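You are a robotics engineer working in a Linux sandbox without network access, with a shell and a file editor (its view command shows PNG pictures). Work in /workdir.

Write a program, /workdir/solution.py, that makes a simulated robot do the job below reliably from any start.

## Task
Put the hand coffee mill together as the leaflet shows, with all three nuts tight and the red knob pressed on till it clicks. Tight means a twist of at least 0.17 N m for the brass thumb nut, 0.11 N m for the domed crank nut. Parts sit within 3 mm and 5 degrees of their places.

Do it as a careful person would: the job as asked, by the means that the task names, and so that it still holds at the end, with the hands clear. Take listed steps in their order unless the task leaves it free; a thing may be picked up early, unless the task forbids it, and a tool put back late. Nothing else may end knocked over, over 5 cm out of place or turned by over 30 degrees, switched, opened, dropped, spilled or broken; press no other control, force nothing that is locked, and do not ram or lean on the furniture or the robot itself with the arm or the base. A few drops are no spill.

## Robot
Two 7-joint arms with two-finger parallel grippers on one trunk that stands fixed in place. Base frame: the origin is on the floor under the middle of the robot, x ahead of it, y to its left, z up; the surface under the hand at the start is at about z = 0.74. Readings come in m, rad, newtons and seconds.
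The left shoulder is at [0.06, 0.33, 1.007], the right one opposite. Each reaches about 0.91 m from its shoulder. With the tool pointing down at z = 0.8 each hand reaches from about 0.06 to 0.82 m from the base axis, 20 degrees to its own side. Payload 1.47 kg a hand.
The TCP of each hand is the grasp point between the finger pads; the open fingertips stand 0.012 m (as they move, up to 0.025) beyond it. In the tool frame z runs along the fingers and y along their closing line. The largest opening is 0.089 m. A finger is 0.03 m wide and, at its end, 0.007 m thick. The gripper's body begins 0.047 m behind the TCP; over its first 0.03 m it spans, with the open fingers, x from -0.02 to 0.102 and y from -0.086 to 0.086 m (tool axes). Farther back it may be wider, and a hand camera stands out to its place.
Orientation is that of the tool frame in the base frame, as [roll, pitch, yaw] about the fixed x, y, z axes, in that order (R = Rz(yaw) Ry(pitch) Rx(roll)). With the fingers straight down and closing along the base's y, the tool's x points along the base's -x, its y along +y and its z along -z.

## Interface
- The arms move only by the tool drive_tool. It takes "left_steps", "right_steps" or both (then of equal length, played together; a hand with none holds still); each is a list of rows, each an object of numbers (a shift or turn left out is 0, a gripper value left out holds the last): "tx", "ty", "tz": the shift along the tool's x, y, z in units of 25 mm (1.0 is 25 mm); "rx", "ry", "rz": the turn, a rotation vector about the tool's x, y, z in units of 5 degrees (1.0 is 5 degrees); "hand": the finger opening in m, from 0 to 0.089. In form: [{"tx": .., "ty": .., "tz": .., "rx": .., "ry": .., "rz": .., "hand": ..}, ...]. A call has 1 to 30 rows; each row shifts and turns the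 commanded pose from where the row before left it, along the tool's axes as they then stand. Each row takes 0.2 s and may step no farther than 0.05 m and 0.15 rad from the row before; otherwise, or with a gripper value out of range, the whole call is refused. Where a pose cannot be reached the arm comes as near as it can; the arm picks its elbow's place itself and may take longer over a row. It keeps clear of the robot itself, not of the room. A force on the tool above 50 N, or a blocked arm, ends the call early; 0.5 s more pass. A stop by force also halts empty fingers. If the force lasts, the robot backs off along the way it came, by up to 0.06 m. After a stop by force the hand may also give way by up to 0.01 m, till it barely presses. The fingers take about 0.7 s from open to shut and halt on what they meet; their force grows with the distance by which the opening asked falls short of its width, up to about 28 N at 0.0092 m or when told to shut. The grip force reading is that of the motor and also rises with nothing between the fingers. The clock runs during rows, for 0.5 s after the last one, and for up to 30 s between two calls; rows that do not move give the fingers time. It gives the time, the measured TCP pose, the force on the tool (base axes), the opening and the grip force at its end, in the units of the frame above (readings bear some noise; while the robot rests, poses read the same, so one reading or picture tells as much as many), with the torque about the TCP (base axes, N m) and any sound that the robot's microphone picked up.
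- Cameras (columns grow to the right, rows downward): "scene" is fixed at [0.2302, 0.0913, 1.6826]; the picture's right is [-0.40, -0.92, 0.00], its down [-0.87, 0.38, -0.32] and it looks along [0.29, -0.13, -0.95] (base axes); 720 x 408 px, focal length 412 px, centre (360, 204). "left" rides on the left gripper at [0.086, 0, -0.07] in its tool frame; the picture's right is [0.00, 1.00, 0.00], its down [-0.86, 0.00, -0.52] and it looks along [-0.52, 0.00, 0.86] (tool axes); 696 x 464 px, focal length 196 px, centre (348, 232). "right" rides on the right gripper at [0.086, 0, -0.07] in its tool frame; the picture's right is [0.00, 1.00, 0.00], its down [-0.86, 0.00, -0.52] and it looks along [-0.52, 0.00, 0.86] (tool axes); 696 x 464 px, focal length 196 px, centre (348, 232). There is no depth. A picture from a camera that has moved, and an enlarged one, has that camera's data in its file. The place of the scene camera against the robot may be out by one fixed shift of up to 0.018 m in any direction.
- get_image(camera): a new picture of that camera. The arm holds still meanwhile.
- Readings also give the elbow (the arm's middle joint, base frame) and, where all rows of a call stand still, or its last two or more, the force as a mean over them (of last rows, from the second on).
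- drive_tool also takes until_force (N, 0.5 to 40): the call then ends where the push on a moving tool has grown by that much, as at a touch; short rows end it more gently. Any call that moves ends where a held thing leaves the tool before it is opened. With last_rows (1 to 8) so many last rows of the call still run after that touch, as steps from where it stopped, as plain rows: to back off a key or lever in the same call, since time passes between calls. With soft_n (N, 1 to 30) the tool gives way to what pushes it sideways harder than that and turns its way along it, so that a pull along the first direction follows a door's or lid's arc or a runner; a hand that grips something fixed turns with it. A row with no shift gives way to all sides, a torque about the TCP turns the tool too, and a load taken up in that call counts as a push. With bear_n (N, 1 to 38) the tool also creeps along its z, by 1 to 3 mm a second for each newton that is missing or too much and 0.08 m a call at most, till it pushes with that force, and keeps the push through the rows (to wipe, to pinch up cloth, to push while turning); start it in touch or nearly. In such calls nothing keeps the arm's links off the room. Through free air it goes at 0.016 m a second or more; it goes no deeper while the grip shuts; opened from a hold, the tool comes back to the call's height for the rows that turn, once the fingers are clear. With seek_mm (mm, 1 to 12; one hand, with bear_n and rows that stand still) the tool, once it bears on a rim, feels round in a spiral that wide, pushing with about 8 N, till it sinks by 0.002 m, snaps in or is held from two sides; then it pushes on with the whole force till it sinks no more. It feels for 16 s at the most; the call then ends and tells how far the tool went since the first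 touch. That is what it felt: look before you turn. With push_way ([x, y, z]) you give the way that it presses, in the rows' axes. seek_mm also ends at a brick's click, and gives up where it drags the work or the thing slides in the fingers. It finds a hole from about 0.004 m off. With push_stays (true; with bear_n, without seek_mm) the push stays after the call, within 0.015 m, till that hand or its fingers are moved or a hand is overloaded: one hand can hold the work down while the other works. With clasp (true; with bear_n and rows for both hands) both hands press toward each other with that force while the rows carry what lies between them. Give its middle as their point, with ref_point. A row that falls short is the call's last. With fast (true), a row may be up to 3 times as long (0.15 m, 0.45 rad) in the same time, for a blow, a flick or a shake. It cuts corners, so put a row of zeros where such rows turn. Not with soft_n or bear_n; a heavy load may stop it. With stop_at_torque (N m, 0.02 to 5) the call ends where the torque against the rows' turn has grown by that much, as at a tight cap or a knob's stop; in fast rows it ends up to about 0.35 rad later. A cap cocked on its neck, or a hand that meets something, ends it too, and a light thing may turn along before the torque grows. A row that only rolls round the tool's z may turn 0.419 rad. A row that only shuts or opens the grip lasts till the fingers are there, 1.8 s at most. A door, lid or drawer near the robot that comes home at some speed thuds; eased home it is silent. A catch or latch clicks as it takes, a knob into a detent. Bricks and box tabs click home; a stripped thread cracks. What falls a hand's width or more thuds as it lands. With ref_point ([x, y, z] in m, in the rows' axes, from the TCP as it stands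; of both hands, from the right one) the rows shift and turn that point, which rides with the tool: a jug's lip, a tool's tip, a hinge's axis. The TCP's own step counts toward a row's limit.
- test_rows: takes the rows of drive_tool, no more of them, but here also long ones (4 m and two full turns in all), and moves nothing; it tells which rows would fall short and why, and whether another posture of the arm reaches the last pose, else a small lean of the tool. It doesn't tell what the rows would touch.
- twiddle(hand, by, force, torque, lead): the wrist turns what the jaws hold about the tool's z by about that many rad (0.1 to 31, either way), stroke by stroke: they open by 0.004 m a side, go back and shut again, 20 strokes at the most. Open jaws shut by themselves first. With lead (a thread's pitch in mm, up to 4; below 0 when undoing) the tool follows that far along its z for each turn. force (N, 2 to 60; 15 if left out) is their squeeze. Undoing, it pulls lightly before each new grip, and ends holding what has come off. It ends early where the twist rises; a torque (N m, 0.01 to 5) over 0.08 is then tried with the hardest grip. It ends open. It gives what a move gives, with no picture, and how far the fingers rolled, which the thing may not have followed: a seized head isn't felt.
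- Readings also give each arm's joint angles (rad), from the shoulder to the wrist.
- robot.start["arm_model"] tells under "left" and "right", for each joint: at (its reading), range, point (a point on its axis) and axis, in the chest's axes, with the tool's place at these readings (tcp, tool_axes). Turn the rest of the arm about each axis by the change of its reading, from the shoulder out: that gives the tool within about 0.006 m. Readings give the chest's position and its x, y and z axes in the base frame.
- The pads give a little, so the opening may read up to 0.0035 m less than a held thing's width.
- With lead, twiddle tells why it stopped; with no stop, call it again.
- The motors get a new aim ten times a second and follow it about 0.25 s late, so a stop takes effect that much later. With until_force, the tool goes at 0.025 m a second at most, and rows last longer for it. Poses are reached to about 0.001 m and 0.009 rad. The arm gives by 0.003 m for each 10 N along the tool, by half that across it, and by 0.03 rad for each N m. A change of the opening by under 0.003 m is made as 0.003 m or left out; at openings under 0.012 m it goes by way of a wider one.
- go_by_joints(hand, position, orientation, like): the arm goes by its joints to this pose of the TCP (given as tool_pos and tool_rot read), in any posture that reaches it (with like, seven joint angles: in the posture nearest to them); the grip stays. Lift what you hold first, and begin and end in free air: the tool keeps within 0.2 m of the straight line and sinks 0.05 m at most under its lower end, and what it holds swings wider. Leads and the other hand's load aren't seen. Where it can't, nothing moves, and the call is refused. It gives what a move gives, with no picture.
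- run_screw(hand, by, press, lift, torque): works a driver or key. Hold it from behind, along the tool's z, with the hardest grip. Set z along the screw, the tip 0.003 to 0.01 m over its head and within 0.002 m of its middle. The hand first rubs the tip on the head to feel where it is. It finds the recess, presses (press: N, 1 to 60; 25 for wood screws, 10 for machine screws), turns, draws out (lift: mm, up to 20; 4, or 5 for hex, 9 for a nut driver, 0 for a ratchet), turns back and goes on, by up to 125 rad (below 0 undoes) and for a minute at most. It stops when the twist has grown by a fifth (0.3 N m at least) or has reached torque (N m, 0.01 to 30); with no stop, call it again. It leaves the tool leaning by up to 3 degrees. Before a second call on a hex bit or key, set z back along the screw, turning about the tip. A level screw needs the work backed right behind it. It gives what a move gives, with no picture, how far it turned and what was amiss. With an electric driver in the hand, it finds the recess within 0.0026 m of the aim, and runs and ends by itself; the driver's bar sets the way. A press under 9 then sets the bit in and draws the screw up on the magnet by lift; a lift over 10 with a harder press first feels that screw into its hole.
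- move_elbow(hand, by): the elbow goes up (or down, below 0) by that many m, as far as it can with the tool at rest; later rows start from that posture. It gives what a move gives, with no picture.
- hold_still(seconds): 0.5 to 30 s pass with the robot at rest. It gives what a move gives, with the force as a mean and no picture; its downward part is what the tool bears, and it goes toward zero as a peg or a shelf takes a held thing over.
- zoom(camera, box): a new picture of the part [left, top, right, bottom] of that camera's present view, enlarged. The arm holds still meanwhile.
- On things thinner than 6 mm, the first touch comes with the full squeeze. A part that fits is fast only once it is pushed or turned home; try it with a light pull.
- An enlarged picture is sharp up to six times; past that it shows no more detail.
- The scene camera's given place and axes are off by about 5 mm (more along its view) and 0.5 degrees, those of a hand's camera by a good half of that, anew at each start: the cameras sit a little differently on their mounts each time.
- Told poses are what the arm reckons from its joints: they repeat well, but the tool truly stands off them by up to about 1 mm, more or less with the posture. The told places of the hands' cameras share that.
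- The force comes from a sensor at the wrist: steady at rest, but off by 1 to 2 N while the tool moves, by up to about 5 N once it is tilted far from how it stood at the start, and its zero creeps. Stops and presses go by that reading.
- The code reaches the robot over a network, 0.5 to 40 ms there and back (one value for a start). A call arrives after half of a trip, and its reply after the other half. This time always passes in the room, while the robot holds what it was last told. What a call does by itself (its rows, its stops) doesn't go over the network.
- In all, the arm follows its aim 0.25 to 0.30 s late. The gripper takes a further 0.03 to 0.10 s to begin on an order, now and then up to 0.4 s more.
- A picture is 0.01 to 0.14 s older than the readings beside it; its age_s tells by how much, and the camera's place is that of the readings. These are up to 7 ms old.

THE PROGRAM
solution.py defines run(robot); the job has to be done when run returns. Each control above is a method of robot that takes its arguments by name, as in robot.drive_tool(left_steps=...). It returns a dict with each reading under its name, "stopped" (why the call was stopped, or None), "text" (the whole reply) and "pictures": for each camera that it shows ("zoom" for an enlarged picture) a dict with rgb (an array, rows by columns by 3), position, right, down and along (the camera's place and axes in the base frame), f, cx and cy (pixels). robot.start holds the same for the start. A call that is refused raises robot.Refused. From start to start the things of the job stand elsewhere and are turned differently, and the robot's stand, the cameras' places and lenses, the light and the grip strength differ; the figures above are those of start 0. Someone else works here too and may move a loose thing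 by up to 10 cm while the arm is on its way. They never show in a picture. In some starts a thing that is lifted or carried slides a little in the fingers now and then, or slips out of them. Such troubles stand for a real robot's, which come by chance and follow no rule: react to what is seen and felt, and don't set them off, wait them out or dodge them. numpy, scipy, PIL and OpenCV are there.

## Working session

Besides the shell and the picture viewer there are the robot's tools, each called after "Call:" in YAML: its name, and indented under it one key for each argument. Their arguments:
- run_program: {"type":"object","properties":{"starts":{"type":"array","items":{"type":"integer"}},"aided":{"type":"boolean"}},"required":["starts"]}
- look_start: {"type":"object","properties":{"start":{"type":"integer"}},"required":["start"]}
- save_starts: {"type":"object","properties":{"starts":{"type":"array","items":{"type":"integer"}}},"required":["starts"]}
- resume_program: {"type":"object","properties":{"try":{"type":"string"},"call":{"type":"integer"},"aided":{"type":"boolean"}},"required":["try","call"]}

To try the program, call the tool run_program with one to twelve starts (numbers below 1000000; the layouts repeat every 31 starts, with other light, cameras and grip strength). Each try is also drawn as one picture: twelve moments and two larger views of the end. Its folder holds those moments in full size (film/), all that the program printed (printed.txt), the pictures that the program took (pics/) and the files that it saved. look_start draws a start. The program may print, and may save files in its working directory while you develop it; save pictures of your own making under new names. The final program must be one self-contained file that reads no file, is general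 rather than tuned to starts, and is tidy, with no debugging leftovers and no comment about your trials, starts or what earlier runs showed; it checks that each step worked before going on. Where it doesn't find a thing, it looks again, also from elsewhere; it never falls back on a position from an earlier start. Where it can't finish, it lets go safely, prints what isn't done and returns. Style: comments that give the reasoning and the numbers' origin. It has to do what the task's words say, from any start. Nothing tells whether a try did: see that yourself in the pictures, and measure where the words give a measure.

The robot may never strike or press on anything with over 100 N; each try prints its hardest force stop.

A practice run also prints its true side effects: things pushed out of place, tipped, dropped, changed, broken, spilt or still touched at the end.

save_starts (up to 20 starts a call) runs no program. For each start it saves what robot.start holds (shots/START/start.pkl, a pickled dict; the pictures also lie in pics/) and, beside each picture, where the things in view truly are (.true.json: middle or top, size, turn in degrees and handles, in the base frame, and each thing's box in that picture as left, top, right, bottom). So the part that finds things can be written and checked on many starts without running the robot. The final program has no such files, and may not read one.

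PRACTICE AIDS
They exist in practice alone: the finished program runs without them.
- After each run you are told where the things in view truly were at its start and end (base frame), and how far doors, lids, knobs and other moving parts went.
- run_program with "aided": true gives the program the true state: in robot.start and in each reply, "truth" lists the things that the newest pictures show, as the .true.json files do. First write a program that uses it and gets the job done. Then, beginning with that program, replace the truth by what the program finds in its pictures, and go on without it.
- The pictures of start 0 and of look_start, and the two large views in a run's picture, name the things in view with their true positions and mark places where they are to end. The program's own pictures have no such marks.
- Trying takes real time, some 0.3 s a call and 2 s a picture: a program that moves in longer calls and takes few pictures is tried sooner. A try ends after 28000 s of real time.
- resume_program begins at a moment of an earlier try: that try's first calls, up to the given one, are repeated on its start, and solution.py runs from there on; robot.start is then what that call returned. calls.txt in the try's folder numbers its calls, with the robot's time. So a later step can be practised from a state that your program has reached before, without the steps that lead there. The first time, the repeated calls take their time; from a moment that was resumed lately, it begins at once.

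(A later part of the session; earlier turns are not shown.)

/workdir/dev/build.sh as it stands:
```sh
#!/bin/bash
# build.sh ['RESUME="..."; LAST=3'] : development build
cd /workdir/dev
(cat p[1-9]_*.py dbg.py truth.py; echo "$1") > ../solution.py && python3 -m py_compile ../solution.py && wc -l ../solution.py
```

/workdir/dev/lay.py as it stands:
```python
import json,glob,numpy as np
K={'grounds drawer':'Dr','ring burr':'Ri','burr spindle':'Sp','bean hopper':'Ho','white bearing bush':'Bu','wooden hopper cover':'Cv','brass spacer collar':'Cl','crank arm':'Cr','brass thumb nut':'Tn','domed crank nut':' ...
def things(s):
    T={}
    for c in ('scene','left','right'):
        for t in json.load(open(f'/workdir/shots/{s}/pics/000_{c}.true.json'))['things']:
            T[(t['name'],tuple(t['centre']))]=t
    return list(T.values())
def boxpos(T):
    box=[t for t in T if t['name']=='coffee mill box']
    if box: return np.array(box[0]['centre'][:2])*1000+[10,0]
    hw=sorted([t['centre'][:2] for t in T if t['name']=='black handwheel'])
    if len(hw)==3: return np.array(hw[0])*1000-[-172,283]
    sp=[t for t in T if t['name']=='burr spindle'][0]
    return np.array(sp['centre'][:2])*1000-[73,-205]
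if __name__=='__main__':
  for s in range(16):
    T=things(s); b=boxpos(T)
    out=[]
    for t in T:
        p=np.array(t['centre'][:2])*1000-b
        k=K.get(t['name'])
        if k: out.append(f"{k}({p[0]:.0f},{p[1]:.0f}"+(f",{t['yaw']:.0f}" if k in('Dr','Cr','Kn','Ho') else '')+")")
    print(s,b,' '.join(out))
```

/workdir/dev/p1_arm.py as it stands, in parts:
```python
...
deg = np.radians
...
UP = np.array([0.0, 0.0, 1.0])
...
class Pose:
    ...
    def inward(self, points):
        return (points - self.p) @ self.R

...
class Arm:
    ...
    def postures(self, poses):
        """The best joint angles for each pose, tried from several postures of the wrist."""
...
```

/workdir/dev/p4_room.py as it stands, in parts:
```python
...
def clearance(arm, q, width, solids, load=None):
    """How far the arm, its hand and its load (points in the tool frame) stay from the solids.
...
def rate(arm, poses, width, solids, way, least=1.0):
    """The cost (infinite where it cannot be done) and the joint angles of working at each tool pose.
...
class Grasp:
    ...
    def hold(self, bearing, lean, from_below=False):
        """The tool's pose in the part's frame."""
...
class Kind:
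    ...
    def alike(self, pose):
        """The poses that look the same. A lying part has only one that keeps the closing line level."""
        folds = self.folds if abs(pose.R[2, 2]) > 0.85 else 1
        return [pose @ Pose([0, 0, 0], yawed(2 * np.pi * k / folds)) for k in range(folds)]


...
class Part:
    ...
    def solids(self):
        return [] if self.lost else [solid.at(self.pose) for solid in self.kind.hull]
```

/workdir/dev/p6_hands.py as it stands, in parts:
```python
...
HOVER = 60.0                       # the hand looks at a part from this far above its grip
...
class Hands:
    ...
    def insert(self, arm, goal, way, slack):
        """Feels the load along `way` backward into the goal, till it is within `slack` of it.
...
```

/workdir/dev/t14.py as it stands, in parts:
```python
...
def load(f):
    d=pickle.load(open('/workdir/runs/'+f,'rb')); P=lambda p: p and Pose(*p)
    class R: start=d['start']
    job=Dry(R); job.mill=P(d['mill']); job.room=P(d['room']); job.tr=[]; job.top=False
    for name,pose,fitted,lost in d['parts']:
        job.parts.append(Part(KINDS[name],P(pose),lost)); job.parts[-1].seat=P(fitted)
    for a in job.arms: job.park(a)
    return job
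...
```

```bash
cd /workdir; cat dev/p8_job.py
```

```text
# ---------------------------------------------------------------- the job

CRANK_YAW = deg(-90)               # the leaflet shows the crank toward the right
# Tightening takes up the 6 degrees of play between spindle and crank. So the crank is stopped that much
# short of its place, and turning it on to there leaves both square.
STOP_YAW = CRANK_YAW + deg(6)
PIN = np.array([CRANK_LENGTH, 0, 10])      # where the knob sits on the crank


class Job(Bench):
    """The steps of the leaflet. Each may be called again after a trouble, and then goes on where it was."""

    def enter_drawer(self):
        """Leads the drawer into its slot by its front."""
        part, out = self.part(drawer), -self.mill.R[:, 0]
        x, y, z = self.mill.inward(part.pose.outward([TRAY, 0, 0]))
        if x > -HALF_BOX and abs(y) < 6 and abs(z - PLATE) < 6 and not part.lying:      # it was let go in the slot
            return
        for other in self.loose():
            if other is not part and DRAWER_WAY.at(self.mill).distance(other.pose.outward(other.kind.skin)).min() < 0:
                self.set_aside(other)
        # The fingers stay 24 mm clear of the box; 74 mm further out the tray's end is clear of it too.
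        # The slot leaves 1.5 mm in height, and the touch on the plate tips the tray's end up a little.
        seat = Pose([-HALF_BOX - 24, 0, PLATE + 1.5], spin([0, 0.012, 0]))
        arm = self.fetch(part, [self.mill @ seat], 74 * out + 5 * UP)
        self.travel(arm, self.mill @ seat @ arm.held.inverse() + 74 * out + 90 * UP)
        self.gauge(arm)
        self.locate(arm.look(self.mill.outward([-60, 0, 90]), 95))
        before = self.mill @ seat @ arm.held.inverse() + 74 * out
        arm.move(before + 70 * UP)
        arm.move(before + 8 * UP, step=5, until_force=4)
        arm.move(before - 12 * UP, step=1.2, until_force=2)       # the plate tells the height
        rise = arm.tool.p[2] - before.p[2] + 0.5
        log("plate", rise, arm.force - arm.idle_force)  # DEV
        if not arm.stopped or abs(rise) > 8:
            raise Trouble("the drawer did not come down on the plate")
        arm.drive([before + rise * UP, before + rise * UP - 3 * out])
        self.insert(arm, self.mill @ seat + rise * UP, 74 * out, slack=32)
        arm.move(arm.aim - 4 * UP, step=1, until_force=2)
        self.release(arm, 45 * out)

    def push_drawer(self):
        """Pushes the drawer's front, 8 mm thick, against the box, with the fingers astride its knob."""
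        part, out, R = self.part(drawer), -self.mill.R[:, 0], attitude(self.mill.yaw, deg(30))
        corner = R @ [15.5, 0, tip_reach(34) + 1]                 # the fingers' foremost edge
        home = Pose(self.mill.outward([-HALF_BOX - 8, 0, PLATE + 22]) - corner, R)
        gap = -HALF_BOX - self.mill.inward(part.pose.p)[0]
        arm, start, q = self.best([home + (gap + 32) * out], 34, HOVER * UP, part)
        if np.linalg.norm(arm.aim.p - start.p) > 50 or np.abs(arm.aim.R - R).max() > 0.5:
            self.travel(arm, start + HOVER * UP, q)
        arm.grip(34)
        arm.move(start, step=5, until_force=4)
        for force in (2.5, 4.5):
            arm.move(home - 6 * out, step=2, until_force=force)
            front = arm.tool.p + corner
            if (arm.tool.p - home.p) @ out < 1:
                break
        arm.move(arm.aim + 20 * out)
        arm.move(arm.aim + 90 * UP)
        self.locate(arm.look(self.mill.outward([-20, 0, 70]), 85))
        gap = -HALF_BOX - 8 - self.mill.inward(front)[0]
        log("drawer", self.mill.inward(front))  # DEV
        if gap > 1.5:
            part.pose = self.mill @ Pose([-HALF_BOX - gap, 0, PLATE])
            raise Trouble("the drawer is not home")
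        self.settle(part, Pose([-HALF_BOX, 0, PLATE]))

    def sits(self, part, seat):
        """Whether the part is known to be on this seat; one that slips may drop right onto it."""
        gap, folds = (self.mill @ seat).inverse() @ part.pose, part.kind.folds
        if not part.lost and np.linalg.norm(gap.p) < 2.8 and gap.tilt < deg(5) and abs(wrap(gap.yaw, 2 * np.pi / folds)) < deg(8):
            self.settle(part, self.mill.inverse() @ part.pose if folds == 1 else seat)
        return bool(part.seat)

    def put(self, part, seat, depth):
        """Lowers a part onto its seat (in the mill's frame); it meets the mill `depth` above that."""
        if part.seat or self.sits(part, seat):
            return
        kind, rise = part.kind, depth + 9
        arm = self.fetch(part, kind.alike(self.mill @ seat), rise * UP)
        goal, q = self.choose(arm, kind.alike(self.mill @ seat), rise * UP)
        seat, tool = self.mill.inverse() @ goal, goal @ arm.held.inverse()
        # From a little way back, the camera sees both part and seat, so its errors cancel.
        back = grip_frame(tool, goal)[:, 0] * -(arm.grasp.width / 2 + 25)
        self.travel(arm, tool + (rise + 8) * UP - back, q)
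        self.gauge(arm)
        view = arm.look((arm.tool @ arm.held).p + back / 2, 55)
        view.screens = [solid.at(arm.tool @ arm.held) for solid in kind.hull]
        self.locate(view)
        goal = self.mill @ seat
        arm.move(goal @ arm.held.inverse() + rise * UP)
        try:
            arm.move(goal @ arm.held.inverse() + (depth + 3) * UP, step=4, until_force=5)
            self.insert(arm, goal, rise * UP, slack=min(depth / 3, 4.5))       # it may have slid in the fingers
        finally:
            if part.lost:                  # it slipped right above its seat, so the search begins there
                part.pose = goal
        self.release(arm, (rise + 10) * UP)
        view = arm.look(goal.outward(kind.middle), kind.radius + 20)
        # The crank may turn with the spindle, and droops on it.
        pose, support = fit([view], kind.shape, turn_search(view, kind.shape, goal, 0.3) if kind is crank else goal,
                            [2, 2, 2, 0, 0.04 * (kind is crank), 0.02], frame=goal.R)
        log("after", kind.name, pose.p - goal.p, "sup %.2f" % support); show("after", view, (kind.shape, pose))  # DEV
        if support < SURE:
            part.pose, part.lost = goal, True
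            raise Trouble(f"the {kind.name} is not on its seat")
        self.settle(part, seat)

    def screw(self, part, low, torque, rub):
        """Turns a nut down until its underside is at `low` (mill's frame) and it bears the torque.

        Beside the hopper the wrist can turn only part of a circle. So between gripped strokes, which
        feel for the torque, the open fingers spin the nut: each in turn rubs along its side,
        with the hand shifted by `rub`.
        """
        kind, seat, seen = part.kind, self.mill.outward(low) + 2 * UP, [part.pose]
        opening = kind.grasps[0].opening
        arm, hold, bearings, q = self.stroke(part, seat)
        at = lambda bearing: Pose(seat, yawed(bearing)) @ hold

        def centre():
            """Follows the nut, as the mill creeps under the strokes."""
            view = arm.look(seen[-1].outward(kind.middle), 25)
            pose, support = fit([view], kind.shape, seen[-1], [2, 2, 2, 0, 0, 0], search=6)
            log("nut", self.mill.inward(pose.p), "sup %.2f" % support); show("nut", view, (kind.shape, pose))  # DEV
            if support > SURE:
                seen.append(pose)
                seat[:2] = pose.p[:2]

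        self.travel(arm, at(bearings[0]) + 25 * UP, q)
        arm.grip(opening)
        centre()
        arm.move(at(bearings[0]), step=4, until_force=5)
        ahead, aside = heading(bearings[0]), heading(bearings[0] + np.pi / 2)
        cycle = [(3, 1), (-5, 1), (-13, 1), (-13, 0), (-13, -1), (-5, -1), (3, -1), (11, -1), (11, 0), (11, 1)]
        # The arm follows a good row late, so even a short stroke is cut into ten rows or more.
        bearings, stops = np.linspace(bearings[0], bearings[-1], max(len(bearings), 10)), []
        for _ in range(30):
            arm.drive([at(bearing) for bearing in bearings], hand=0, stop_at_torque=torque)
            stops.append("torque grew" in (arm.stopped or ""))
            reached = np.argmin([np.linalg.norm(at(bearing).R - arm.aim.R) for bearing in bearings])
            arm.grip(30)
            arm.drive([at(bearing) for bearing in bearings[reached::-1]])
            centre()
            if sum(stops[-4:]) == 3:       # a single stop may come from a knock
                break
            if not any(stops[-2:]):
                arm.drive([at(bearings[0]) + 11 * ahead + rub * k * aside for k in (0, 1)])
                arm.drive([at(bearings[0]) + a * ahead + rub * k * aside for a, k in cycle * 3])
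                arm.drive([at(bearings[0]) + a * ahead for a in (11, 0)])
        arm.grip(opening)
        arm.move(arm.aim + 40 * UP, step=10)
        # A camera overhead tells a height to about 3 mm; a nut that jams at once stays 6 to 9 mm up.
        if sum(stops[-4:]) < 3 or min(pose.p[2] for pose in seen) > BENCH + low[2] + 4.5:
            raise Trouble(f"the {kind.name} does not get tight")
        self.settle(part, Pose(low))
        self.move_mill(self.mill + (seat - part.pose.p) * [1, 1, 0])

    def fit_thumb_nut(self, number):
        # The nut rests on the stud's thread 6 mm above the hopper's ear.
        part, low = self.part(thumb_nut, number), STUDS[number] + (LID + EAR - 1) * UP
        self.put(part, Pose(low + 6 * UP), 7)
        self.screw(part, low, 0.24, 4.5)          # 0.17 N m and a margin for the sensor

    def overlook(self, height):
        """Brings a camera above the spindle, as little above `height` as it can."""
        for extra in (0, 50, 100):
            arm = self.vantage(self.mill.outward((height + extra) * UP))
            if arm:
                return arm
        raise Trouble("no camera gets above the spindle")

    def hexagon_yaw(self):
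        """How the spindle's hexagon is turned against the mill, as seen from straight above."""
        arm, top = self.overlook(SPINDLE_TIP + 125), self.mill.outward(HEXAGON_TOP * UP)
        view, corners = arm.look(top, 15), [6 * heading(k * np.pi / 3) for k in range(7)]
        poses = [Pose(top, yawed(yaw)) for yaw in deg(np.arange(0, 60, 3))]
        scores, poses = zip(*slide_search(view, [Lines(*zip(corners, corners[1:]))], poses, np.eye(3)[:2], 4)[:-1])
        # The match has a broad peak, so its mean is taken.
        yaw = np.angle(np.exp([6j * pose.yaw for pose in poses]) @ np.square(scores - np.min(scores))) / 6
        log("hexagon", np.degrees(yaw), poses[0].p - top, np.array(scores)[::3]); show("hex", view, ([Lines(*zip(corners, corners[1:]))], Pose(poses[0].p, yawed(yaw))))  # DEV
        return yaw - self.mill.yaw

    def fit_crank(self):
        # It goes on a little short of where it will be stopped; turning the domed nut takes it on to there.
        yaw = STOP_YAW + deg(8) + (self.hexagon_yaw() - STOP_YAW - deg(8)) % deg(60)
        self.put(self.part(crank), Pose([0, 0, CRANK_SEAT], yawed(yaw)), 25)

    def crank_yaw(self):
        """Measures the mill and which way its crank points."""
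        arm, part = self.overlook(380), self.part(crank)
        view = arm.look(self.mill.outward(150 * UP), 105)
        self.locate(view)
        shape = CRANK_ARM
        if self.part(knob).seat:
            shape = shape + [Moved(piece, Pose(PIN)) for piece in KNOB]
        poses = [self.mill @ Pose([0, 0, CRANK_SEAT], yawed(yaw)) for yaw in deg(np.arange(0, 360, 2))]
        pose, support = fit([view], shape, slide_search(view, shape, poses, np.eye(3)[:2], 2)[0][1], [1, 1, 0, 0, 0, 0.03])
        log("crank at", np.degrees(pose.yaw - self.mill.yaw), self.mill.inward(pose.p), "sup %.2f" % support); show("crank", view, (shape, pose))  # DEV
        if support < SURE:
            raise Trouble("the crank is not to be seen")
        self.settle(part, self.mill.inverse() @ pose)
        if self.part(knob).seat:
            self.settle(self.part(knob), part.seat @ Pose(PIN))
        return part.seat.yaw

    def block_crank(self):
        """Sets the shut fingers of one hand where the crank's end is to stop, so that the spindle cannot turn."""
        place = self.mill @ Pose([0, 0, CRANK_SEAT], yawed(STOP_YAW))
        point, way = place.outward([CRANK_LENGTH, -9.55, 3.5]), -70 * place.R[:, 1]
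        poses = [Pose(point - 26 * R[:, 2], R) for R in
                 (attitude(self.mill.yaw + deg(bearing), deg(lean)) for lean in (80, 70) for bearing in (10, 0, 20))]
        arm, pose, q = self.best(poses, 0, way, self.part(crank), arms=self.arms[1:], extra=0.5 * np.arange(6))
        self.travel(arm, pose + way, q)
        arm.grip(0)
        arm.move(pose, step=4, until_force=4)
        self.helper, self.busy = arm, None

    def relieve_helper(self):
        if self.busy:
            self.park(self.busy)
        arm, self.busy, self.helper = self.helper, self.helper, None
        arm.move(arm.aim - 70 * arm.aim.R[:, 2] * [1, 1, 0], step=10)

    def fit_domed_nut(self):
        part, low = self.part(domed_nut), (CRANK_SEAT + 10.5) * UP
        self.put(part, Pose(low + 9 * UP), 6)
        self.block_crank()
        self.screw(part, low, 0.18, 7)            # 0.11 N m and a margin; the spindle has play
        self.settle(self.part(crank), Pose([0, 0, CRANK_SEAT], yawed(STOP_YAW)))
        self.relieve_helper()

    def place_knob(self):
        """Sets the knob on the crank's pin, where it rests about 3 mm above its seat."""
        part, lever = self.part(knob), self.part(crank)
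        self.crank_yaw()
        if not part.lost and np.linalg.norm(part.pose.p - lever.pose.outward(PIN)) < 6:      # it slipped onto the pin
            return self.settle(part, lever.seat @ Pose(PIN))
        goals = knob.alike(lever.pose @ Pose(PIN))
        arm = self.fetch(part, goals, 35 * UP)
        goal, q = self.choose(arm, goals, 35 * UP)
        self.travel(arm, goal @ arm.held.inverse() + 35 * UP, q)
        self.gauge(arm)
        view = arm.look(goal.p + 35 * UP, 45)
        view.screens = [solid.at(arm.tool @ arm.held) for solid in knob.hull]
        pose, support = fit([view], CRANK_ARM, lever.pose, [2, 2, 0, 0, 0, 0], search=3)
        log("pin", pose.p - lever.pose.p, "sup %.2f" % support); show("pin", view, (CRANK_ARM, pose))  # DEV
        if support > SURE:                 # the fingers may hide the pin; then the look from above serves
            goal = goal + (pose.p - lever.pose.p)
        arm.move(goal @ arm.held.inverse() + 30 * UP)
        try:
            arm.move(goal @ arm.held.inverse() + 20 * UP, step=4, until_force=4)
            self.insert(arm, goal, 35 * UP, slack=5)
        finally:
            if part.lost:
                part.pose = goal
        self.release(arm, 50 * UP)
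        self.settle(part, self.mill.inverse() @ goal)

    def press_knob(self):
        """The knob slides in the grip before it clicks, so the shut fingers press on its top."""
        part = self.part(knob)
        if not part.seat:
            self.place_knob()
        top = part.pose.outward(knob.top * UP)
        poses = [fingertip(top, bearing, deg(25)) for bearing in deg(np.arange(-60, 61, 15))]     # a leaning hand reaches farther
        arm, tool, q = self.best(poses, 0, 40 * UP, part)
        self.travel(arm, tool + 40 * UP, q)
        arm.grip(WIDE_OPEN)
        view = arm.look(part.middle, 30)
        pose, support = fit([view], KNOB, Pose(part.pose.p + 3 * UP), [3, 3, 1, 0.03, 0.03, 0], search=6)
        log("knob", pose.p - part.pose.p, "sup %.2f colour %.2f" % (support, likeness(view, knob, pose))); show("knob", view, (KNOB, pose))  # DEV
        if support < SURE or likeness(view, knob, pose) < 0.1:
            part.seat, part.lost = None, True
            raise Trouble("the knob is not on its pin")
        tool = tool + (pose.outward(knob.top * UP) - top) * [1, 1, 0]
        arm.grip(0)
        arm.move(tool + 40 * UP)
        arm.move(tool + 8 * UP, step=5, until_force=4)
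        arm.move(tool - 8 * UP, step=2, until_force=3)
        for force in (8, 12, 15, 18, 21, 24, 27, 30):             # no harder than it takes, as the mill could tip
            arm.drive([arm.aim] * 8, bear_n=force, push_way=(-UP @ arm.aim.R).tolist())
            clicked = "heard: snap" in arm.text
            if clicked:
                break
        arm.move(arm.aim + 40 * UP, step=4)
        if not clicked:
            raise Trouble("the knob did not click")

    def set_crank(self):
        """Turns the crank by its knob to where the leaflet shows it."""
        part, grasp = self.part(knob), knob.grasps[0]
        for _ in range(4):
            turn = wrap(CRANK_YAW - self.crank_yaw())
            if abs(turn) < deg(2):
                return
            holds = [pose @ grasp.hold(0, deg(30)) + 10 * UP for pose in knob.alike(part.pose)]
            arm, tool, q = self.best(holds, grasp.opening, 40 * UP, part)
            self.travel(arm, tool + 40 * UP, q)
            arm.grip(grasp.opening)
            arm.move(tool, step=4, until_force=4)
            arm.grip(0)
            arm.move(tool.turned(np.clip(turn, -0.3, 0.3) * UP, self.mill.p), step=2, until_force=4)
            arm.grip(grasp.opening)
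            arm.move(arm.aim + 40 * UP, step=10)
        raise Trouble("the crank does not stay at its place")

    def clear_hands(self):
        """Lifts the working hand off the work, takes the helping hand away and puts down what is held."""
        arm = self.busy
        if arm:
            if not arm.load and 4 < arm.width < 80:
                arm.grip(arm.width + 6)
            if arm.tool.p[2] < BENCH + 270:
                arm.move(arm.aim + HOVER * UP, step=5, until_force=10)
        if self.helper:
            self.relieve_helper()
        for arm in (arm for arm in self.arms if arm.load):
            # The place that it came from suits this hold in any case, but the spindle would have to find its rest.
            self.set_down(arm, self.spots(arm.load) + [arm.load.pose] * (arm.load.kind is not spindle))

    def recover(self, doubt):
        """After a trouble, finds the mill and all lost parts anew; in `doubt`, also the parts that lay round the hand."""
        near = [part for part in self.loose() if doubt and self.busy and np.linalg.norm(part.middle - self.busy.tool.p) < 150]
        self.clear_hands()
        if self.parts:
            self.find_mill(self.busy or self.arms[1])
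            self.search_all()
            for part in near:
                part.lost = True
                self.search(part)

    def steps(self):
        put = lambda kind, z, depth, yaw=0: lambda: self.put(self.part(kind), Pose([0, 0, z], yawed(yaw)), depth)
        return [("find the mill and its parts", self.survey),
                ("lead the drawer into its slot", self.enter_drawer),
                ("push the drawer home", self.push_drawer),
                ("put the ring burr in", put(ring, LID - POCKET_DEPTH, 13)),
                ("stand the spindle in", put(spindle, SPINDLE_FOOT, 41)),
                ("put the hopper on", put(hopper, LID, 99, deg(-45))),
                ("tighten the first thumb nut", lambda: self.fit_thumb_nut(0)),
                ("tighten the second thumb nut", lambda: self.fit_thumb_nut(1)),
                ("put the bush on", put(bush, 126, 58)),
                ("put the cover on", put(cover, 135, 49)),
                ("put the collar on", put(collar, 149, 35)),
                ("put the crank on", self.fit_crank),
                ("tighten the domed nut", self.fit_domed_nut),
                ("press the knob on", self.press_knob),
                ("turn the crank to its place", self.set_crank)]


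def run(robot):
    job = Job(robot)
    job, first = begin(robot)  # DEV
    steps = job.steps()
    steps = steps[first:]  # DEV
    troubles = 0
    while steps and troubles < 7:
        name, step = steps[0]
        try:
            if troubles:
                job.recover(doubt=troubles == 3)
            save(job, len(job.steps()) - len(steps))  # DEV
            step()
            steps, troubles = steps[1:], 0
        except Exception as trouble:       # whatever went wrong, the way on is to look anew
            print(f"{name}: {trouble}")
            log("TROUBLE", name, trouble, "" if isinstance(trouble, Trouble) else "CRASH " + __import__("traceback").format_exc())  # DEV
            troubles += 1
    try:
        if steps:
            job.clear_hands()
        if job.busy:
            job.park(job.busy)
    except Exception as trouble:
        print(f"clearing the hands: {trouble}")
    print("not done: " + "; ".join(name for name, _ in steps) if steps else "the mill is put together")
```

```bash
cd /workdir; cat dev/t14.py dev/t12.py dev/t17.py; cat dev/dbg.py; cat dev/p3_parts.py
```

```text
from t12 import *
import pickle
def load(f):
    d=pickle.load(open('/workdir/runs/'+f,'rb')); P=lambda p: p and Pose(*p)
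    class R: start=d['start']
    job=Dry(R); job.mill=P(d['mill']); job.room=P(d['room']); job.tr=[]; job.top=False
    for name,pose,fitted,lost in d['parts']:
        job.parts.append(Part(KINDS[name],P(pose),lost)); job.parts[-1].seat=P(fitted)
    for a in job.arms: job.park(a)
    return job
if __name__=='__main__':
    for f in ('051_start156/state_71.pkl','051_start159/state_284.pkl'):
        job=load(f); p=job.part(crank); print(p.pose.p,p.pose.R, p.lying, p.pose.tilt)
        for o in job.parts:
            if np.linalg.norm(o.middle-p.middle)<130: print(o.kind.name,o.middle-p.middle)
        print(job.topple(p))
        slab, way = p.solids()[0], unit(-p.pose.R[:, 2] * [1, 1, 0])
        tips, width = slab.pose.p + (slab.half[1] - 10) * UP, 2 * slab.half[2] + 10
        foot, turn = np.r_[(slab.pose.p + slab.half[2] * way)[:2], BENCH], deg(45) * np.cross(UP, way)
        turns = [attitude(np.arctan2(way[1], way[0]) + side, lean) for side in deg([90, -90]) for lean in deg([0, 20, 40])]
        ends = [Pose(tips - tip_reach(width) * R[:, 2], R).turned(turn, foot) + 6 * UP for R in turns]
        for arm in job.arms:
            print(arm.side, rate(arm,ends,width,job.solids(arm,p),HOVER*UP)[0], arm.postures(ends)[1], clearance(arm,arm.postures(ends)[0],width,job.solids(arm,p)), clearance(arm,arm.postures(ends)[0],width,[]))
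# offline dry run of fetch for fallen parts
from off import *
import off, lay, traceback
off.log=lambda *a:None
def swing(a,goal,q): a.tool=a.aim=goal; a.q=q
def drive(a,poses,hand=None,**o):
    q,m=a.solve([poses[-1]],[a.q]); a.tool=a.aim=poses[-1]; a.q=q[0]; a.stopped=None
    if hand is not None: a.width=hand
Arm.swing=swing; Arm.drive=drive
class Dry(Job):
    def examine(s,arm,part,pose,reaches,swap): return None,pose,1
    def gauge(s,arm): pass
    def close_on(s,part,arm,grasp):
        arm.width=arm.first_width=grasp.width; part.lost,arm.load,arm.grasp,arm.held=False,part,grasp,arm.tool.inverse()@part.pose
    def pick(s,part,arm,grasp,hold,planned,q):
        s.travel(arm,planned@hold+HOVER*UP,q); arm.move(planned@hold); part.pose=planned; s.close_on(part,arm,grasp); arm.move(arm.aim+HOVER*UP); s.tr.append(f'pick:{part.kind.name[:4]}{grasp.width:.0f}'); return arm
    def search_all(s):
        for p in s.parts:
            if p.lost:
                t=p.pose.tilt; R=p.pose.R
                if t<0.6 or s.top: R=yawed(p.pose.yaw)
                elif t<2.2 and p.kind.folds>2: R=spin(unit(np.cross(UP,R[:,2]))*(np.pi/2-t))@R
                s.top=False; p.pose=p.kind.resting(R)+p.middle*[1,1,0]; p.lost=False; rest_on(s,p)
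    def topple(s,p): s.top=Job.topple(s,p); s.tr.append("topple%d"%s.top); return s.top
    def drag(s,p): s.tr.append('drag'); Job.drag(s,p)
    def hand_over(s,g): s.tr.append('HAND'); return Job.hand_over(s,g)
def rest_on(job,p):
    for dz in (0,PLATE,LID):
        q=p.pose+dz*UP
        if min(x.distance(q.outward(p.kind.skin)+0.6*UP).min() for x in job.things(p))>0.3: p.pose=q; return True
    return False
seats={drawer:(Pose([-87,0,13]),np.array([-74,0,5.]))}
for k,x,y,z,w,d in [(ring,0,0,73,0,13),(spindle,0,0,56,0,41),(hopper,0,0,85,-45,99),(thumb_nut,-49.4,49.4,96.5,0,7),(bush,0,0,126,0,58),(cover,0,0,135,0,49),(collar,0,0,149,0,35),(crank,0,0,159.5,-50,25),(domed_nut,0,0,179,0,6),(knob,0,-80,169.5,0,26)]:
    seats[k]=(Pose([x,y,z],yawed(deg(w))),(d+9)*UP)
def case(seed,names):
    rng=np.random.default_rng(seed); s=[0,1,2,3,4,6,7,8][seed%8]
    T=lay.things(s); job=Dry(Fake(s)); job.mill=job.room=Pose([*lay.boxpos(T),BENCH]); job.parts=[true_part(t) for t in T if t['name'] in NAMES]
    job.parts.append(Part(rest,job.part(spindle).pose-12*UP)); job.tr=[]; job.top=False
    kind=[k for k in seats if k.name[:4]==names[seed%len(names)]][0]
    for k,(seat,_) in seats.items():
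        if k is kind: break
        for n,p in enumerate([p for p in job.parts if p.kind is k]): job.settle(p,Pose([-63,0,11.5]) if k is drawer else Pose(seat.p*[1-2*n,1-2*n,1],yawed(deg(-90)) if k is crank else seat.R))
    p=job.part(kind); st=[x for x in kind.stances if not 0.1<abs(x.R[2,2])<0.97 and not 0.1<x.tilt<1]
    for a in job.arms: job.park(a)
    while True:
        x=st[rng.integers(len(st))]; p.pose=Pose(job.mill.p*[1,1,0]+[rng.uniform(-220,90),rng.uniform(-170,170),0],yawed(rng.uniform(0,7)))@x
        if rest_on(job,p) and (p.pose.outward(kind.skin)[:,2].min()<BENCH+5 or job.over_mill(p.middle+0.8*(p.middle-job.mill.p)*0)): break
    where=job.mill.inward(p.middle).round(); tilt=np.degrees(p.pose.tilt); t0=time.time()
    try: job.fetch(p,kind.alike(job.mill@seats[kind][0]),seats[kind][1]); r='ok'
    except Trouble as e: r='FAIL '+str(e)
    except Exception: r='CRASH '+traceback.format_exc()[-400:]
    print(seed,kind.name[:6],where,'tilt %.0f'%tilt,' '.join(job.tr),r,'%.0fs'%(time.time()-t0),flush=True); return job
if __name__=='__main__':
    for seed in range(int(sys.argv[1]),int(sys.argv[2])): case(seed,sys.argv[3].split(','))
# dry run: a part stands in the gap between the leaflets
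from t12 import *
def gap_case(seed,names):
    rng=np.random.default_rng(seed); s=[10,7,0,1,2,3,4,6,8][seed%9]
    T=lay.things(s); job=Dry(Fake(s)); job.mill=job.room=Pose([*lay.boxpos(T),BENCH]); job.parts=[true_part(t) for t in T if t['name'] in NAMES]
    job.parts.append(Part(rest,job.part(spindle).pose-12*UP)); job.tr=[]; job.top=False
    kind=[k for k in seats if k.name[:4]==names[seed%len(names)]][0]
    p=job.part(kind)
    for o in job.parts:
        if job.mill.inward(o.middle)[0]>150 and o is not p: o.pose=o.pose+(p.middle-o.middle)*[1,1,0]
    for k,(seat,_) in seats.items():
        if k is kind: break
        for n,o in enumerate([o for o in job.parts if o.kind is k]): job.settle(o,Pose([-63,0,11.5]) if k is drawer else Pose(seat.p*[1-2*n,1-2*n,1],yawed(deg(-90)) if k is crank else seat.R))
    for a in job.arms: job.park(a)
    p.pose=Pose(job.mill.p*[1,1,0]+[rng.uniform(150,195),rng.uniform(-268,-246),0],yawed(rng.uniform(0,7)))@kind.stances[0]
    where=job.mill.inward(p.middle).round(); t0=time.time(); yaw=np.degrees(p.pose.yaw)
    try: job.fetch(p,kind.alike(job.mill@seats[kind][0]),seats[kind][1]); r='ok'
    except Trouble as e: r='FAIL '+str(e)
    except Exception: r='CRASH '+traceback.format_exc()[-400:]
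    print(seed,job.mill.p[:2].round(),kind.name[:6],where[:2],'yaw %.0f'%yaw,' '.join(job.tr),r,'%.0fs'%(time.time()-t0),flush=True); return job
if __name__=='__main__':
    for seed in range(int(sys.argv[1]),int(sys.argv[2])): gap_case(seed,sys.argv[3].split(','))


# ---------------------------------------------------------------- development only
import pickle, time, os
np.set_printoptions(suppress=True, precision=2, linewidth=170)
_LOG = None
_N = [0]
def log(*a):
    global _LOG
    if _LOG is None: _LOG = open('log.txt', 'w')
    print(*a, file=_LOG, flush=True)
def overlay(view, items, gain=1.4):
    im = cv2.convertScaleAbs(view.rgb[..., ::-1], alpha=gain)
    for k, (shape, pose) in enumerate(items):
        for u in view.project(edges_in(view, shape, pose)[0]):
            cv2.circle(im, (int(u[0] * 16), int(u[1] * 16)), 14, ((0, 255, 0), (255, 0, 255), (255, 255, 0))[k % 3], -1, cv2.LINE_AA, 4)
    return im
def show(tag, view, *items):
    _N[0] += 1
    os.makedirs('ov', exist_ok=True)
    cv2.imwrite(f'ov/{_N[0]:03d}_{tag}.jpg', overlay(view, items), [1, 90])
    d = {k: v for k, v in view.__dict__.items() if k not in ('log', 'tool', 'eye', 'screens')}; d['screens_'] = [(x.half, x.pose.p, x.pose.R, x.rounded) for x in view.screens if isinstance(x, Solid)]
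    pickle.dump((d, (view.tool.p, view.tool.R), (view.eye.p, view.eye.R), [(p.p, p.R) for s, p in items]), open(f'ov/{_N[0]:03d}_{tag}.pkl', 'wb'))
def load_view(f):
    d, tool, eye, poses = pickle.load(open(f, 'rb'))
    v = View.__new__(View); v.__dict__.update(d); v.tool = Pose(*tool); v.eye = Pose(*eye); v.screens = [Solid(-h, h, r, Pose(p, R)) for h, p, R, r in d.get('screens_', [])]
    v.log = cv2.GaussianBlur(np.log(v.rgb.astype(np.float32) + 12), (0, 0), 0.9)
    return v, [Pose(*p) for p in poses]
class Spy:
    """counts calls and logs the replies"""
    def __init__(s, robot, n=0): s.r = robot; s.start = s.start0 = robot.start; s.Refused = robot.Refused; s.n = n; s.t0 = time.time(); s.clock = 0; s.seen = []; s.limit = 7200
    def __getattr__(s, name):
        f = getattr(s.r, name)
        def call(**kw):
            if time.time() - s.t0 > s.limit: log('TIME OUT'); raise SystemExit
            r = f(**kw); s.n += 1; s.last = r
            side = kw.get('hand') or ('left' if 'left_steps' in kw else 'right')
            if 'clock' in r and name not in ('zoom', 'get_image', 'test_rows'):
                s.clock = r['clock']
                extra = [l for l in r['text'].split('\n') if not l.startswith(('left_', 'right_', 'clock', 'chest', 'left joints', 'right joints'))]
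                opts = {k: (v if isinstance(v, bool) else np.round(v, 2).tolist()) for k, v in kw.items() if not k.endswith('steps') and k not in ('position', 'orientation', 'like', 'hand')}
                rows = kw.get(side + '_steps', [])
                log(f"   #{s.n} t{r['clock']} {side[0]} {name[:5]} {len(rows)} {opts or ''} p{np.array(r[side + '_tool_pos']) * 1000} F{r[side + '_contact_force']} M{r[side + '_moment']} w{r[side + '_width'] * 1000:.1f}", *[e[:int(os.environ.get('W', 400))].replace('the force on the tool changed by as much as was asked; the commanded pose now lies on the row\'s line, as far along as the tool got', 'TOUCH') for e in extra])
            for t in r.get('truth') or []:
                if t['name'] in NAMES or t['name'] == 'coffee mill box':
                    c = np.array(t['centre']) * 1000; old = [o for o in s.seen if o[0] == t['name']]
                    o = min(old, key=lambda o: np.linalg.norm(o[1] - c), default=None)
                    if o is None or np.linalg.norm(o[1] - c) > 1.8 or (t['name'] in ('crank arm', 'coffee mill box') and abs(o[2] - t['yaw']) > 1.5):
                        if o is not None and (np.linalg.norm(o[1] - c) < 20 or t['name'] != 'brass thumb nut'): s.seen = [x for x in s.seen if x is not o]
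                        s.seen.append((t['name'], c, t['yaw'])); log('   T', t['name'], c, t['yaw'], np.array(t.get('size', [0])) * 1000)
            return r
        return call


# ---------------------------------------------------------------- the mill and its parts
# Each shape has its origin at the middle of its underside, standing as it is fitted. The mill's
# frame is on the bench under the middle of its pocket, x away from the robot.

PLATE, LID, HALF_BOX = 11.5, 85.0, 63.0      # top of the iron plate, top and half width of the box
POCKET_DEPTH, SPINDLE_FOOT = 12.0, 56.0
CRANK_SEAT, HEXAGON_TOP, SPINDLE_TIP = 159.5, 170.0, 184.0
STUDS = np.array([[-49.1, 49.1, 0], [49.1, -49.1, 0]])
STUD_TOP, EAR, EAR_SPAN = 103.0, 6.5, 69.45
CRANK_LENGTH = 80.0


def stud(at):
    return Turned([(0, LID), (3, LID), (2.8, STUD_TOP - 2), (2.05, STUD_TOP), (0, STUD_TOP)], [3], [1], at)


def square(half, z, cut=4):
    a = half - cut
    return [((s * half, -a, z), (s * half, a, z)) for s in (1, -1)] + [((-a, s * half, z), (a, s * half, z)) for s in (1, -1)]


BOX = [Lines(*square(HALF_BOX, LID - 0.5)), Block((-63, -63, 0), (63, 63, 54)),
       Turned([(22.55, LID - 0.5), (22.55, LID - 12), (17.5, LID - 12), (17.5, 54), (60, 54), (60, LID - 0.5)], [0]),
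       *map(stud, STUDS)]
RING = [Turned([(15.55, 0), (21.95, 0), (21.95, 23.4), (21.4, 24), (17.9, 24)], [0, 2, 4])]
SPINDLE = [Turned([(0, 0), (14.2, 0), (14.2, 18), (7, 42), (6.05, 42), (6.05, 103), (5.4, 103), (5.4, 114), (3.8, 114),
                   (3.8, 125), (3, 128), (0, 128)], [2, 3, 5, 10], [2, 4, 8])]
REST = [Turned([(0, 0), (30, 0), (30, 12), (22, 12), (22, 26), (15, 26), (15, 12), (0, 12)], [2, 4, 5])]
HOPPER = [Turned([(23, 0), (29.85, 0), (29.85, 49.5), (26.35, 50)], [2, 3], [1]),
          Turned([(8.42, 40), (12.45, 40), (12.45, 49.7), (8.42, 49.7)], [2, 3]),
          Lines(*[((s * 32, t * 10.1, EAR), (s * 68, t * 10.1, EAR)) for s in (1, -1) for t in (1, -1)]),
          *[Turned([(4, 0), (10.1, 0), (10.1, EAR), (4, EAR)], [3], at=(s * EAR_SPAN, 0, 0)) for s in (1, -1)]]
THUMB_NUT = [Turned([(3.3, 0), (7.8, 0), (7.8, 8.3), (12.2, 8.3), (12.1, 18.3), (11.5, 18.9), (3.3, 18.9)], [3, 4, 6], [3])]
BORE = [Turned([(0, 18), (3.3, 18), (3.3, 18.9), (0, 18.9)], [2])]       # the mouth of the thumb nut's thread
BUSH = [Turned([(6.35, 0), (8, 0), (8, 8.5), (12, 8.5), (12, 22), (11, 23), (6.35, 23)], [3, 4, 6], [3])]
COVER = [Turned([(12.6, 1.5), (13.5, 0), (29.85, 0), (29.85, 10), (29, 11), (13.5, 11), (12.6, 10)], [0, 3, 6], [2])]
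COLLAR = [Turned([(6.25, 0), (15.55, 0), (15.55, 9.7), (7.3, 10), (6.25, 9.2)], [0, 1, 2, 3])]
DOMED_NUT = [Turned([(4.3, 0), (8.9, 0), (8.9, 4.9), (11.8, 4.9), (12.25, 17.5), (7.3, 22.7), (0, 22.7), (0, 14), (4.3, 14)],
                    [3, 4, 5], [3])]
KNOB = [Turned([(3, 0), (9, 0), (9, 17), (14, 22), (14, 33), (9, 38), (0, 38), (0, 16), (3, 16)],
               [1, 3, 4, 5], [1, 2, 3, 4])]
# The crank's origin is under its hexagonal hole; its x runs toward the knob's pin.
HEXAGON = [6.45 * heading(k * np.pi / 3) + 10 * UP for k in range(7)]
CRANK_HUB = [Turned([(5.6, 0), (12.45, 0), (12.45, 10), (5.6, 10)], [1, 2]), Lines(*zip(HEXAGON, HEXAGON[1:]))]
CRANK_ARM = [Turned([(0, 0), (9.55, 0), (9.55, 10), (3, 10), (3, 26), (2, 27), (0, 27)], [1, 2, 5], [3], (CRANK_LENGTH, 0, 0)),
             Block((9, -6, 3), (CRANK_LENGTH, 6, 10.3)),
             Lines(*[((13, s * 6, 10), (CRANK_LENGTH - 9, s * 6, 10)) for s in (1, -1)])]
# The drawer's origin is where tray and front meet; its x runs the way that it slides in.
TRAY = 88.0
DRAWER = [Block((-8, -32.4, 0), (0, 32.4, 38)), Block((0, -28, 0), (TRAY, 28, 5)),
          *[Block((x, -28, 0), (x + 4, 28, 33)) for x in (0, TRAY - 4)],
          *[Block((0, y, 0), (TRAY, y + 4, 33)) for y in (-28, 24)],
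          Lines(*[((4, s * y, z), (TRAY - 3, s * y, z)) for s in (1, -1) for y, z in ((28, 32.8), (24, 32.8), (24, 5), (28, 0))],
                *[((x, -24, z), (x, 24, z)) for x, z in ((TRAY, 32.8), (TRAY - 4, 32.8), (TRAY - 4, 5), (TRAY, 0))],
                *[((x, -31, z), (x, 31, z)) for x, z in ((0, 38), (-8, 38), (-8, 0))],
                *[((-8, s * 32.4, z), (0, s * 32.4, z)) for s in (1, -1) for z in (0, 38)])]
```

```bash
cd /workdir; dev/build.sh; ls runs/053_start16/*.pkl; grep -nE "^==|TROUBLE|^plan|^drag|^inspect" runs/053_start16/log.txt | cut -c1-200 | tail -50; cat dev/off.py
```

```text
2223 ../solution.py
runs/053_start16/state_0.pkl
runs/053_start16/state_103.pkl
runs/053_start16/state_112.pkl
runs/053_start16/state_131.pkl
runs/053_start16/state_151.pkl
runs/053_start16/state_172.pkl
runs/053_start16/state_246.pkl
runs/053_start16/state_328.pkl
runs/053_start16/state_350.pkl
runs/053_start16/state_354.pkl
runs/053_start16/state_357.pkl
runs/053_start16/state_360.pkl
runs/053_start16/state_363.pkl
runs/053_start16/state_366.pkl
runs/053_start16/state_39.pkl
48:== lead the drawer into its slot call 39 clock 62.3 real 219 cpu 34
49:plan thumb nut 3.8 ('right', 24.2, 30, 0)
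67:plan knob 3.5 ('right', 28, 80, 48)
90:inspect knob [ 334.23 -127.98  753.38] tilt 90 sup 0.51 colour 0.98
91:plan drawer 5.7 ('left', 65, 30, -171)
117:== push the drawer home call 103 clock 189.8 real 459 cpu 57
128:== put the ring burr in call 112 clock 209.2 real 487 cpu 58
129:plan ring burr 7.4 ('right', 44, 30, -120)
150:== stand the spindle in call 131 clock 236.6 real 543 cpu 64
151:plan spindle 3.7 ('right', 12, 30, -30)
173:== put the hopper on call 151 clock 265.4 real 598 cpu 68
174:plan hopper 5.2 ('left', 59.6, 30, 30)
197:== tighten the first thumb nut call 172 clock 304.4 real 681 cpu 74
198:plan thumb nut 4.3 ('right', 24.2, 30, -165)
275:== tighten the second thumb nut call 246 clock 449.6 real 1019 cpu 85
276:plan thumb nut 6.4 ('left', 24.2, 30, 143)
361:== put the bush on call 328 clock 596.0 real 1391 cpu 95
362:plan bush 11.5 ('right', 24, 30, -22)
369:TROUBLE put the bush on the bush is not between the fingers 
383:inspect bush [ 900.77 -222.49  751.5 ] tilt 0 sup 0.47 colour 0.99
384:== put the bush on call 350 clock 632.9 real 1494 cpu 121
385:plan bush inf None
386:plan bush inf None
387:plan bush inf None
388:TROUBLE put the bush on no hand has room at [ 906. -222.  792.] 
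392:== put the bush on call 354 clock 661.7 real 1540 cpu 133
393:plan bush inf None
394:plan bush inf None
395:plan bush inf None
396:TROUBLE put the bush on no hand has room at [ 906. -222.  792.] 
399:== put the bush on call 357 clock 680.0 real 1605 cpu 150
400:plan bush inf None
401:plan bush inf None
402:plan bush inf None
403:TROUBLE put the bush on no hand has room at [ 906. -222.  792.] 
406:== put the bush on call 360 clock 695.1 real 1660 cpu 164
407:plan bush inf None
408:plan bush inf None
409:plan bush inf None
410:TROUBLE put the bush on no hand has room at [ 906. -222.  792.] 
413:== put the bush on call 363 clock 712.7 real 1737 cpu 181
414:plan bush inf None
415:plan bush inf None
416:plan bush inf None
417:TROUBLE put the bush on no hand has room at [ 906. -222.  792.] 
420:== put the bush on call 366 clock 730.9 real 1810 cpu 199
421:plan bush inf None
422:plan bush inf None
423:plan bush inf None
424:TROUBLE put the bush on no hand has room at [ 906. -222.  792.] 
import sys,glob,json
sys.path.insert(0,'/workdir/dev')
exec(''.join(open(f).read() for f in sorted(glob.glob('/workdir/dev/p[1-9]_*.py'))+['/workdir/dev/dbg.py','/workdir/dev/truth.py']))
import lay
log=print
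class Fake:
    Refused=KeyError
    def __init__(s,n): s.start=pickle.load(open(f'/workdir/shots/{n}/start.pkl','rb'))
def rim(view, pose, r, z, at=(0,0), reach=1.2, quiet=False, arc=None):
    """circle fit in the plane z of the part frame"""
    c=np.array([at[0],at[1],z],float); a=np.linspace(0,2*np.pi,120,endpoint=False)
    for rc in np.geomspace(reach,0.25,8):
        d=np.c_[np.cos(a),np.sin(a),0*a]; P=pose.outward(c+r*d); T=np.c_[-np.sin(a),np.cos(a),0*a]@pose.R.T
        ok=view.shows(P); sc=view.f/view.eye.inward(P)[:,2].mean()
        uv,n=view.normals(P,T); off,st=view.nearest_edges(uv,n,max(rc*sc,1.5))
        J=np.array([((view.project(P+1e-3*m)-uv)*n).sum(1)*1e3/sc for m in (pose.R[:,0],pose.R[:,1],d@pose.R.T)]).T
        x=robust_step(J,off/sc,ok*(st>0.015)*1.0,rc/2.5,np.zeros(3),[5,5,5]); c[:2]+=x[:2]; r+=x[2]
    e=pose.inward(view.eye.p)-c
    if not quiet: print(f'  z{z} r {r:.2f} centre {c[:2]} eye {e} inl {np.mean(ok*(st>0.015)*(abs(off/sc)<.12)):.2f}')
    return c,r,e
def V(run,n): return load_view(glob.glob(f'/workdir/runs/{run}_*/ov/{n:03d}_*.pkl')[0] if isinstance(run,str) else glob.glob(f'/workdir/runs/{run:03d}_*/ov/{n:03d}_*.pkl')[0])
def crop(view,c,half,size=400,items=(),gain=1.4):
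    u=view.project(np.array(c,float)); sc=view.f/view.eye.inward(np.array(c,float))[2]; k=size/(2*half*sc)
    M=np.array([[k,0,size/2-k*u[0]],[0,k,size/2-k*u[1]]]); im=cv2.warpAffine(cv2.convertScaleAbs(view.rgb[...,::-1],alpha=gain),M,(size,size),flags=cv2.INTER_CUBIC)
    for j,(sh,p) in enumerate(items):
        for w in view.project(edges_in(view,sh,p)[0]):
            w=M@[*w,1]; cv2.circle(im,(int(w[0]*16),int(w[1]*16)),16,((0,255,0),(255,0,255))[j%2],-1,cv2.LINE_AA,4)
    return im
def sheet(ims,cols,f='/tmp/m1.png'):
    ims=ims+[ims[0]*0]*(-len(ims)%cols); cv2.imwrite(f,np.vstack([np.hstack(ims[i:i+cols]) for i in range(0,len(ims),cols)]))
def tri(views, pose, r, z, at=(0,0), reach=1.0):
    A=[];b=[];R=[]
    for v in views:
        c,rr,e=rim(v,pose,r,z,at,reach,True); d=unit(e); M=np.eye(3)-np.outer(d,d); A.append(M); b.append(M@c); R.append((rr,e[2]))
    x=np.linalg.lstsq(np.vstack(A),np.concatenate(b),rcond=None)[0]
    print('  tri',x,'r',np.array([rr*(1-(x[2]-z)/h) for rr,h in R]),'res',np.array([np.linalg.norm(M@x-y) for M,y in zip(A,b)])); return x
def V2(run,n):
    """start-0 view of the old runs with the parallax-corrected camera"""
    v,P=V(run,n); T=pickle.load(open('/workdir/dev/camtruth.pkl','rb'))
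    side='left' if v.tool.inward(v.eye.p)[0]<85 else 'right'
    old=v.eye; v.eye=v.tool@Pose(*T[0,side])
    return v,[Pose(p.p+(lambda q:(lambda d:v.eye.p+d*(q[2]-v.eye.p[2])/d[2]-q)(v.eye.R@old.inward(q)))(p.p+20*UP),p.R) for p in P]
def offline(f):
    d=pickle.load(open(f,'rb')); r=Fake(0); r.start=d['start']; job,step=restore(Job,r,f)
    for a in job.arms:
        a.tool=a.aim; a.q=a.postures([a.aim])[0][0]
    return job
```

```bash
cd /workdir; cat > dev/t22.py <<'EOF'
from t14 import *
job=load('053_start16/state_350.pkl')
print('mill',job.mill.p,np.degrees(job.mill.yaw))
for p in job.parts: print(p.kind.name,p.pose.p.round(),job.room.inward(p.pose.p).round(),bool(p.seat),p.lost)
arm=job.arms[1]
for k in (collar,bush):
    part=job.part(k); g=k.grasps[0]
    for lean in deg([6,18,30,42,52,60,70,80]):
        poses=[pose@g.hold(0,lean) for pose in k.alike(part.pose)]
        q,m=arm.postures(poses)
        room=clearance(arm,q,g.opening,job.solids(arm,part))
        c,_=rate(arm,poses,g.opening,job.solids(arm,part),HOVER*UP)
        ok=m>0
        print(k.name,round(np.degrees(lean)),'reach',ok.sum(),'best merit %.3f'%m.max(),'room',room[ok].max().round(1) if ok.any() else None,'cost',c.min().round(1), 'q3',q[ok,3].round(2)[:6])
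EOF
cd dev; python3 t22.py; python3 - <<'EOF'
import sys; sys.path.insert(0,'/workdir/dev')
import lay, numpy as np, glob
for s in sorted(int(x.split('/')[-1]) for x in glob.glob('/workdir/shots/*')):
    try:
        T=lay.things(s); b=np.array(lay.boxpos(T))
        far=[(t['name'],(np.array(t['centre'][:2])*1000).round().tolist(),(np.array(t['centre'][:2])*1000-b).round().tolist()) for t in T if t['name'] in ('brass thumb nut','bush','collar') or True if 'centre' in t and t['centre'][0]*1000-b[0]>120 and 'leaf' not in t['name']]
        print(s,b.round(),far)
    except Exception as e: print(s,e)
EOF
```

```text
mill [666.55  62.79 740.  ] -0.7630045316422126
drawer [604.  64. 751.] [-66.  -2.  11.] True False
ring burr [667.  63. 813.] [-3. -3. 73.] True False
hopper [667.  63. 825.] [-3. -3. 85.] True False
thumb nut [618. 113. 830.] [-51.  47.  90.] True False
thumb nut [715.  13. 831.] [ 45. -53.  91.] True False
bush [ 901. -222.  740.] [ 231. -288.    0.] False False
cover [712. 263. 740.] [ 43. 198.   0.] False False
collar [ 868. -173.  740.] [ 198. -239.   -0.] False False
crank [444. 123. 740.] [-225.   57.   -0.] False False
domed nut [ 446. -167.  740.] [-224. -232.   -0.] False False
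knob [ 318. -137.  753.] [-352. -202.   13.] False False
spindle's rest [ 697. -195.  740.] [  27. -260.    0.] False False
spindle [667.  63. 796.] [-3. -3. 56.] True False
collar 6 reach 0 best merit 0.000 room None cost inf q3 []
collar 18 reach 0 best merit 0.000 room None cost inf q3 []
collar 30 reach 8 best merit 0.052 room -5.6 cost inf q3 [0.84 0.87 0.86 0.83 0.77 0.64]
collar 42 reach 12 best merit 0.090 room -9.8 cost inf q3 [1.15 1.17 1.17 1.15 1.11 1.02]
collar 52 reach 13 best merit 0.088 room -6.8 cost inf q3 [1.26 1.27 1.27 1.26 1.23 1.18]
collar 60 reach 14 best merit 0.099 room -8.8 cost inf q3 [1.18 1.29 1.29 1.17 1.2  1.24]
collar 70 reach 14 best merit 0.083 room -22.8 cost inf q3 [1.12 1.22 1.21 1.1  1.16 1.13]
collar 80 reach 13 best merit 0.096 room -42.8 cost inf q3 [1.26 1.04 1.04 1.25 1.22 1.16]
bush 6 reach 0 best merit 0.000 room None cost inf q3 []
bush 18 reach 0 best merit 0.000 room None cost inf q3 []
bush 30 reach 0 best merit 0.000 room None cost inf q3 []
bush 42 reach 8 best merit 0.067 room -11.4 cost inf q3 [0.96 0.94 0.87 0.76 0.71 0.84]
bush 52 reach 10 best merit 0.080 room -6.8 cost inf q3 [1.1  1.09 1.06 0.96 0.8  0.75]
bush 60 reach 11 best merit 0.080 room -7.2 cost inf q3 [1.12 1.05 1.09 1.07 0.85 0.68]
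bush 70 reach 12 best merit 0.071 room -14.2 cost inf q3 [1.05 0.92 0.98 0.97 0.89 0.72]
bush 80 reach 11 best merit 0.079 room -34.2 cost inf q3 [0.84 1.09 1.06 1.01 0.9  0.68]
0 [670. -35.] []
1 [720.  15.] []
2 [670. -35.] []
3 [670.  65.] []
4 [720.  65.] []
5 [599. -79.] [('ring burr', [855.0, -297.0], [256.0, -218.0])]
6 [670. -85.] []
7 [ 720. -135.] [('white bearing bush', [899.0, -394.0], [179.0, -259.0])]
8 [670. -35.] []
9 [643. -74.] []
10 [715. -32.] []
11 [720. -35.] []
12 [720. -35.] []
13 [670. -35.] []
14 [720. -35.] []
15 [670.  65.] []
155 [670. -35.] []
156 [721.  16.] []
157 [670. -35.] []
158 [670.  65.] []
159 [720.  65.] []
160 [670. -35.] [('ring burr', [855.0, -297.0], [185.0, -262.0])]
162 [ 720. -135.] [('white bearing bush', [899.0, -394.0], [179.0, -259.0])]
164 [670. -35.] []
165 [720.  15.] []
166 [737. -74.] []
```

```bash
cd /workdir; ls runs/053_start16 runs/053_start16/film; ls runs/053_start16/ov/*.jpg | tail -12
```

```text
runs/053_start16:
calls.txt
film
film.png
log.txt
ov
pics
printed.txt
solution.py
state_0.pkl
state_103.pkl
state_112.pkl
state_131.pkl
state_151.pkl
state_172.pkl
state_246.pkl
state_328.pkl
state_350.pkl
state_354.pkl
state_357.pkl
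state_360.pkl
state_363.pkl
state_366.pkl
state_39.pkl

runs/053_start16/film:
00_0s.png
01_32s.png
02_62s.png
03_102s.png
04_129s.png
05_177s.png
06_219s.png
07_277s.png
08_349s.png
09_486s.png
10_602s.png
11_750s.png
runs/053_start16/ov/086_insp.jpg
runs/053_start16/ov/087_insp.jpg
runs/053_start16/ov/088_wide.jpg
runs/053_start16/ov/089_mill.jpg
runs/053_start16/ov/090_wide.jpg
runs/053_start16/ov/091_mill.jpg
runs/053_start16/ov/092_wide.jpg
runs/053_start16/ov/093_mill.jpg
runs/053_start16/ov/094_wide.jpg
runs/053_start16/ov/095_mill.jpg
runs/053_start16/ov/096_wide.jpg
runs/053_start16/ov/097_mill.jpg
```

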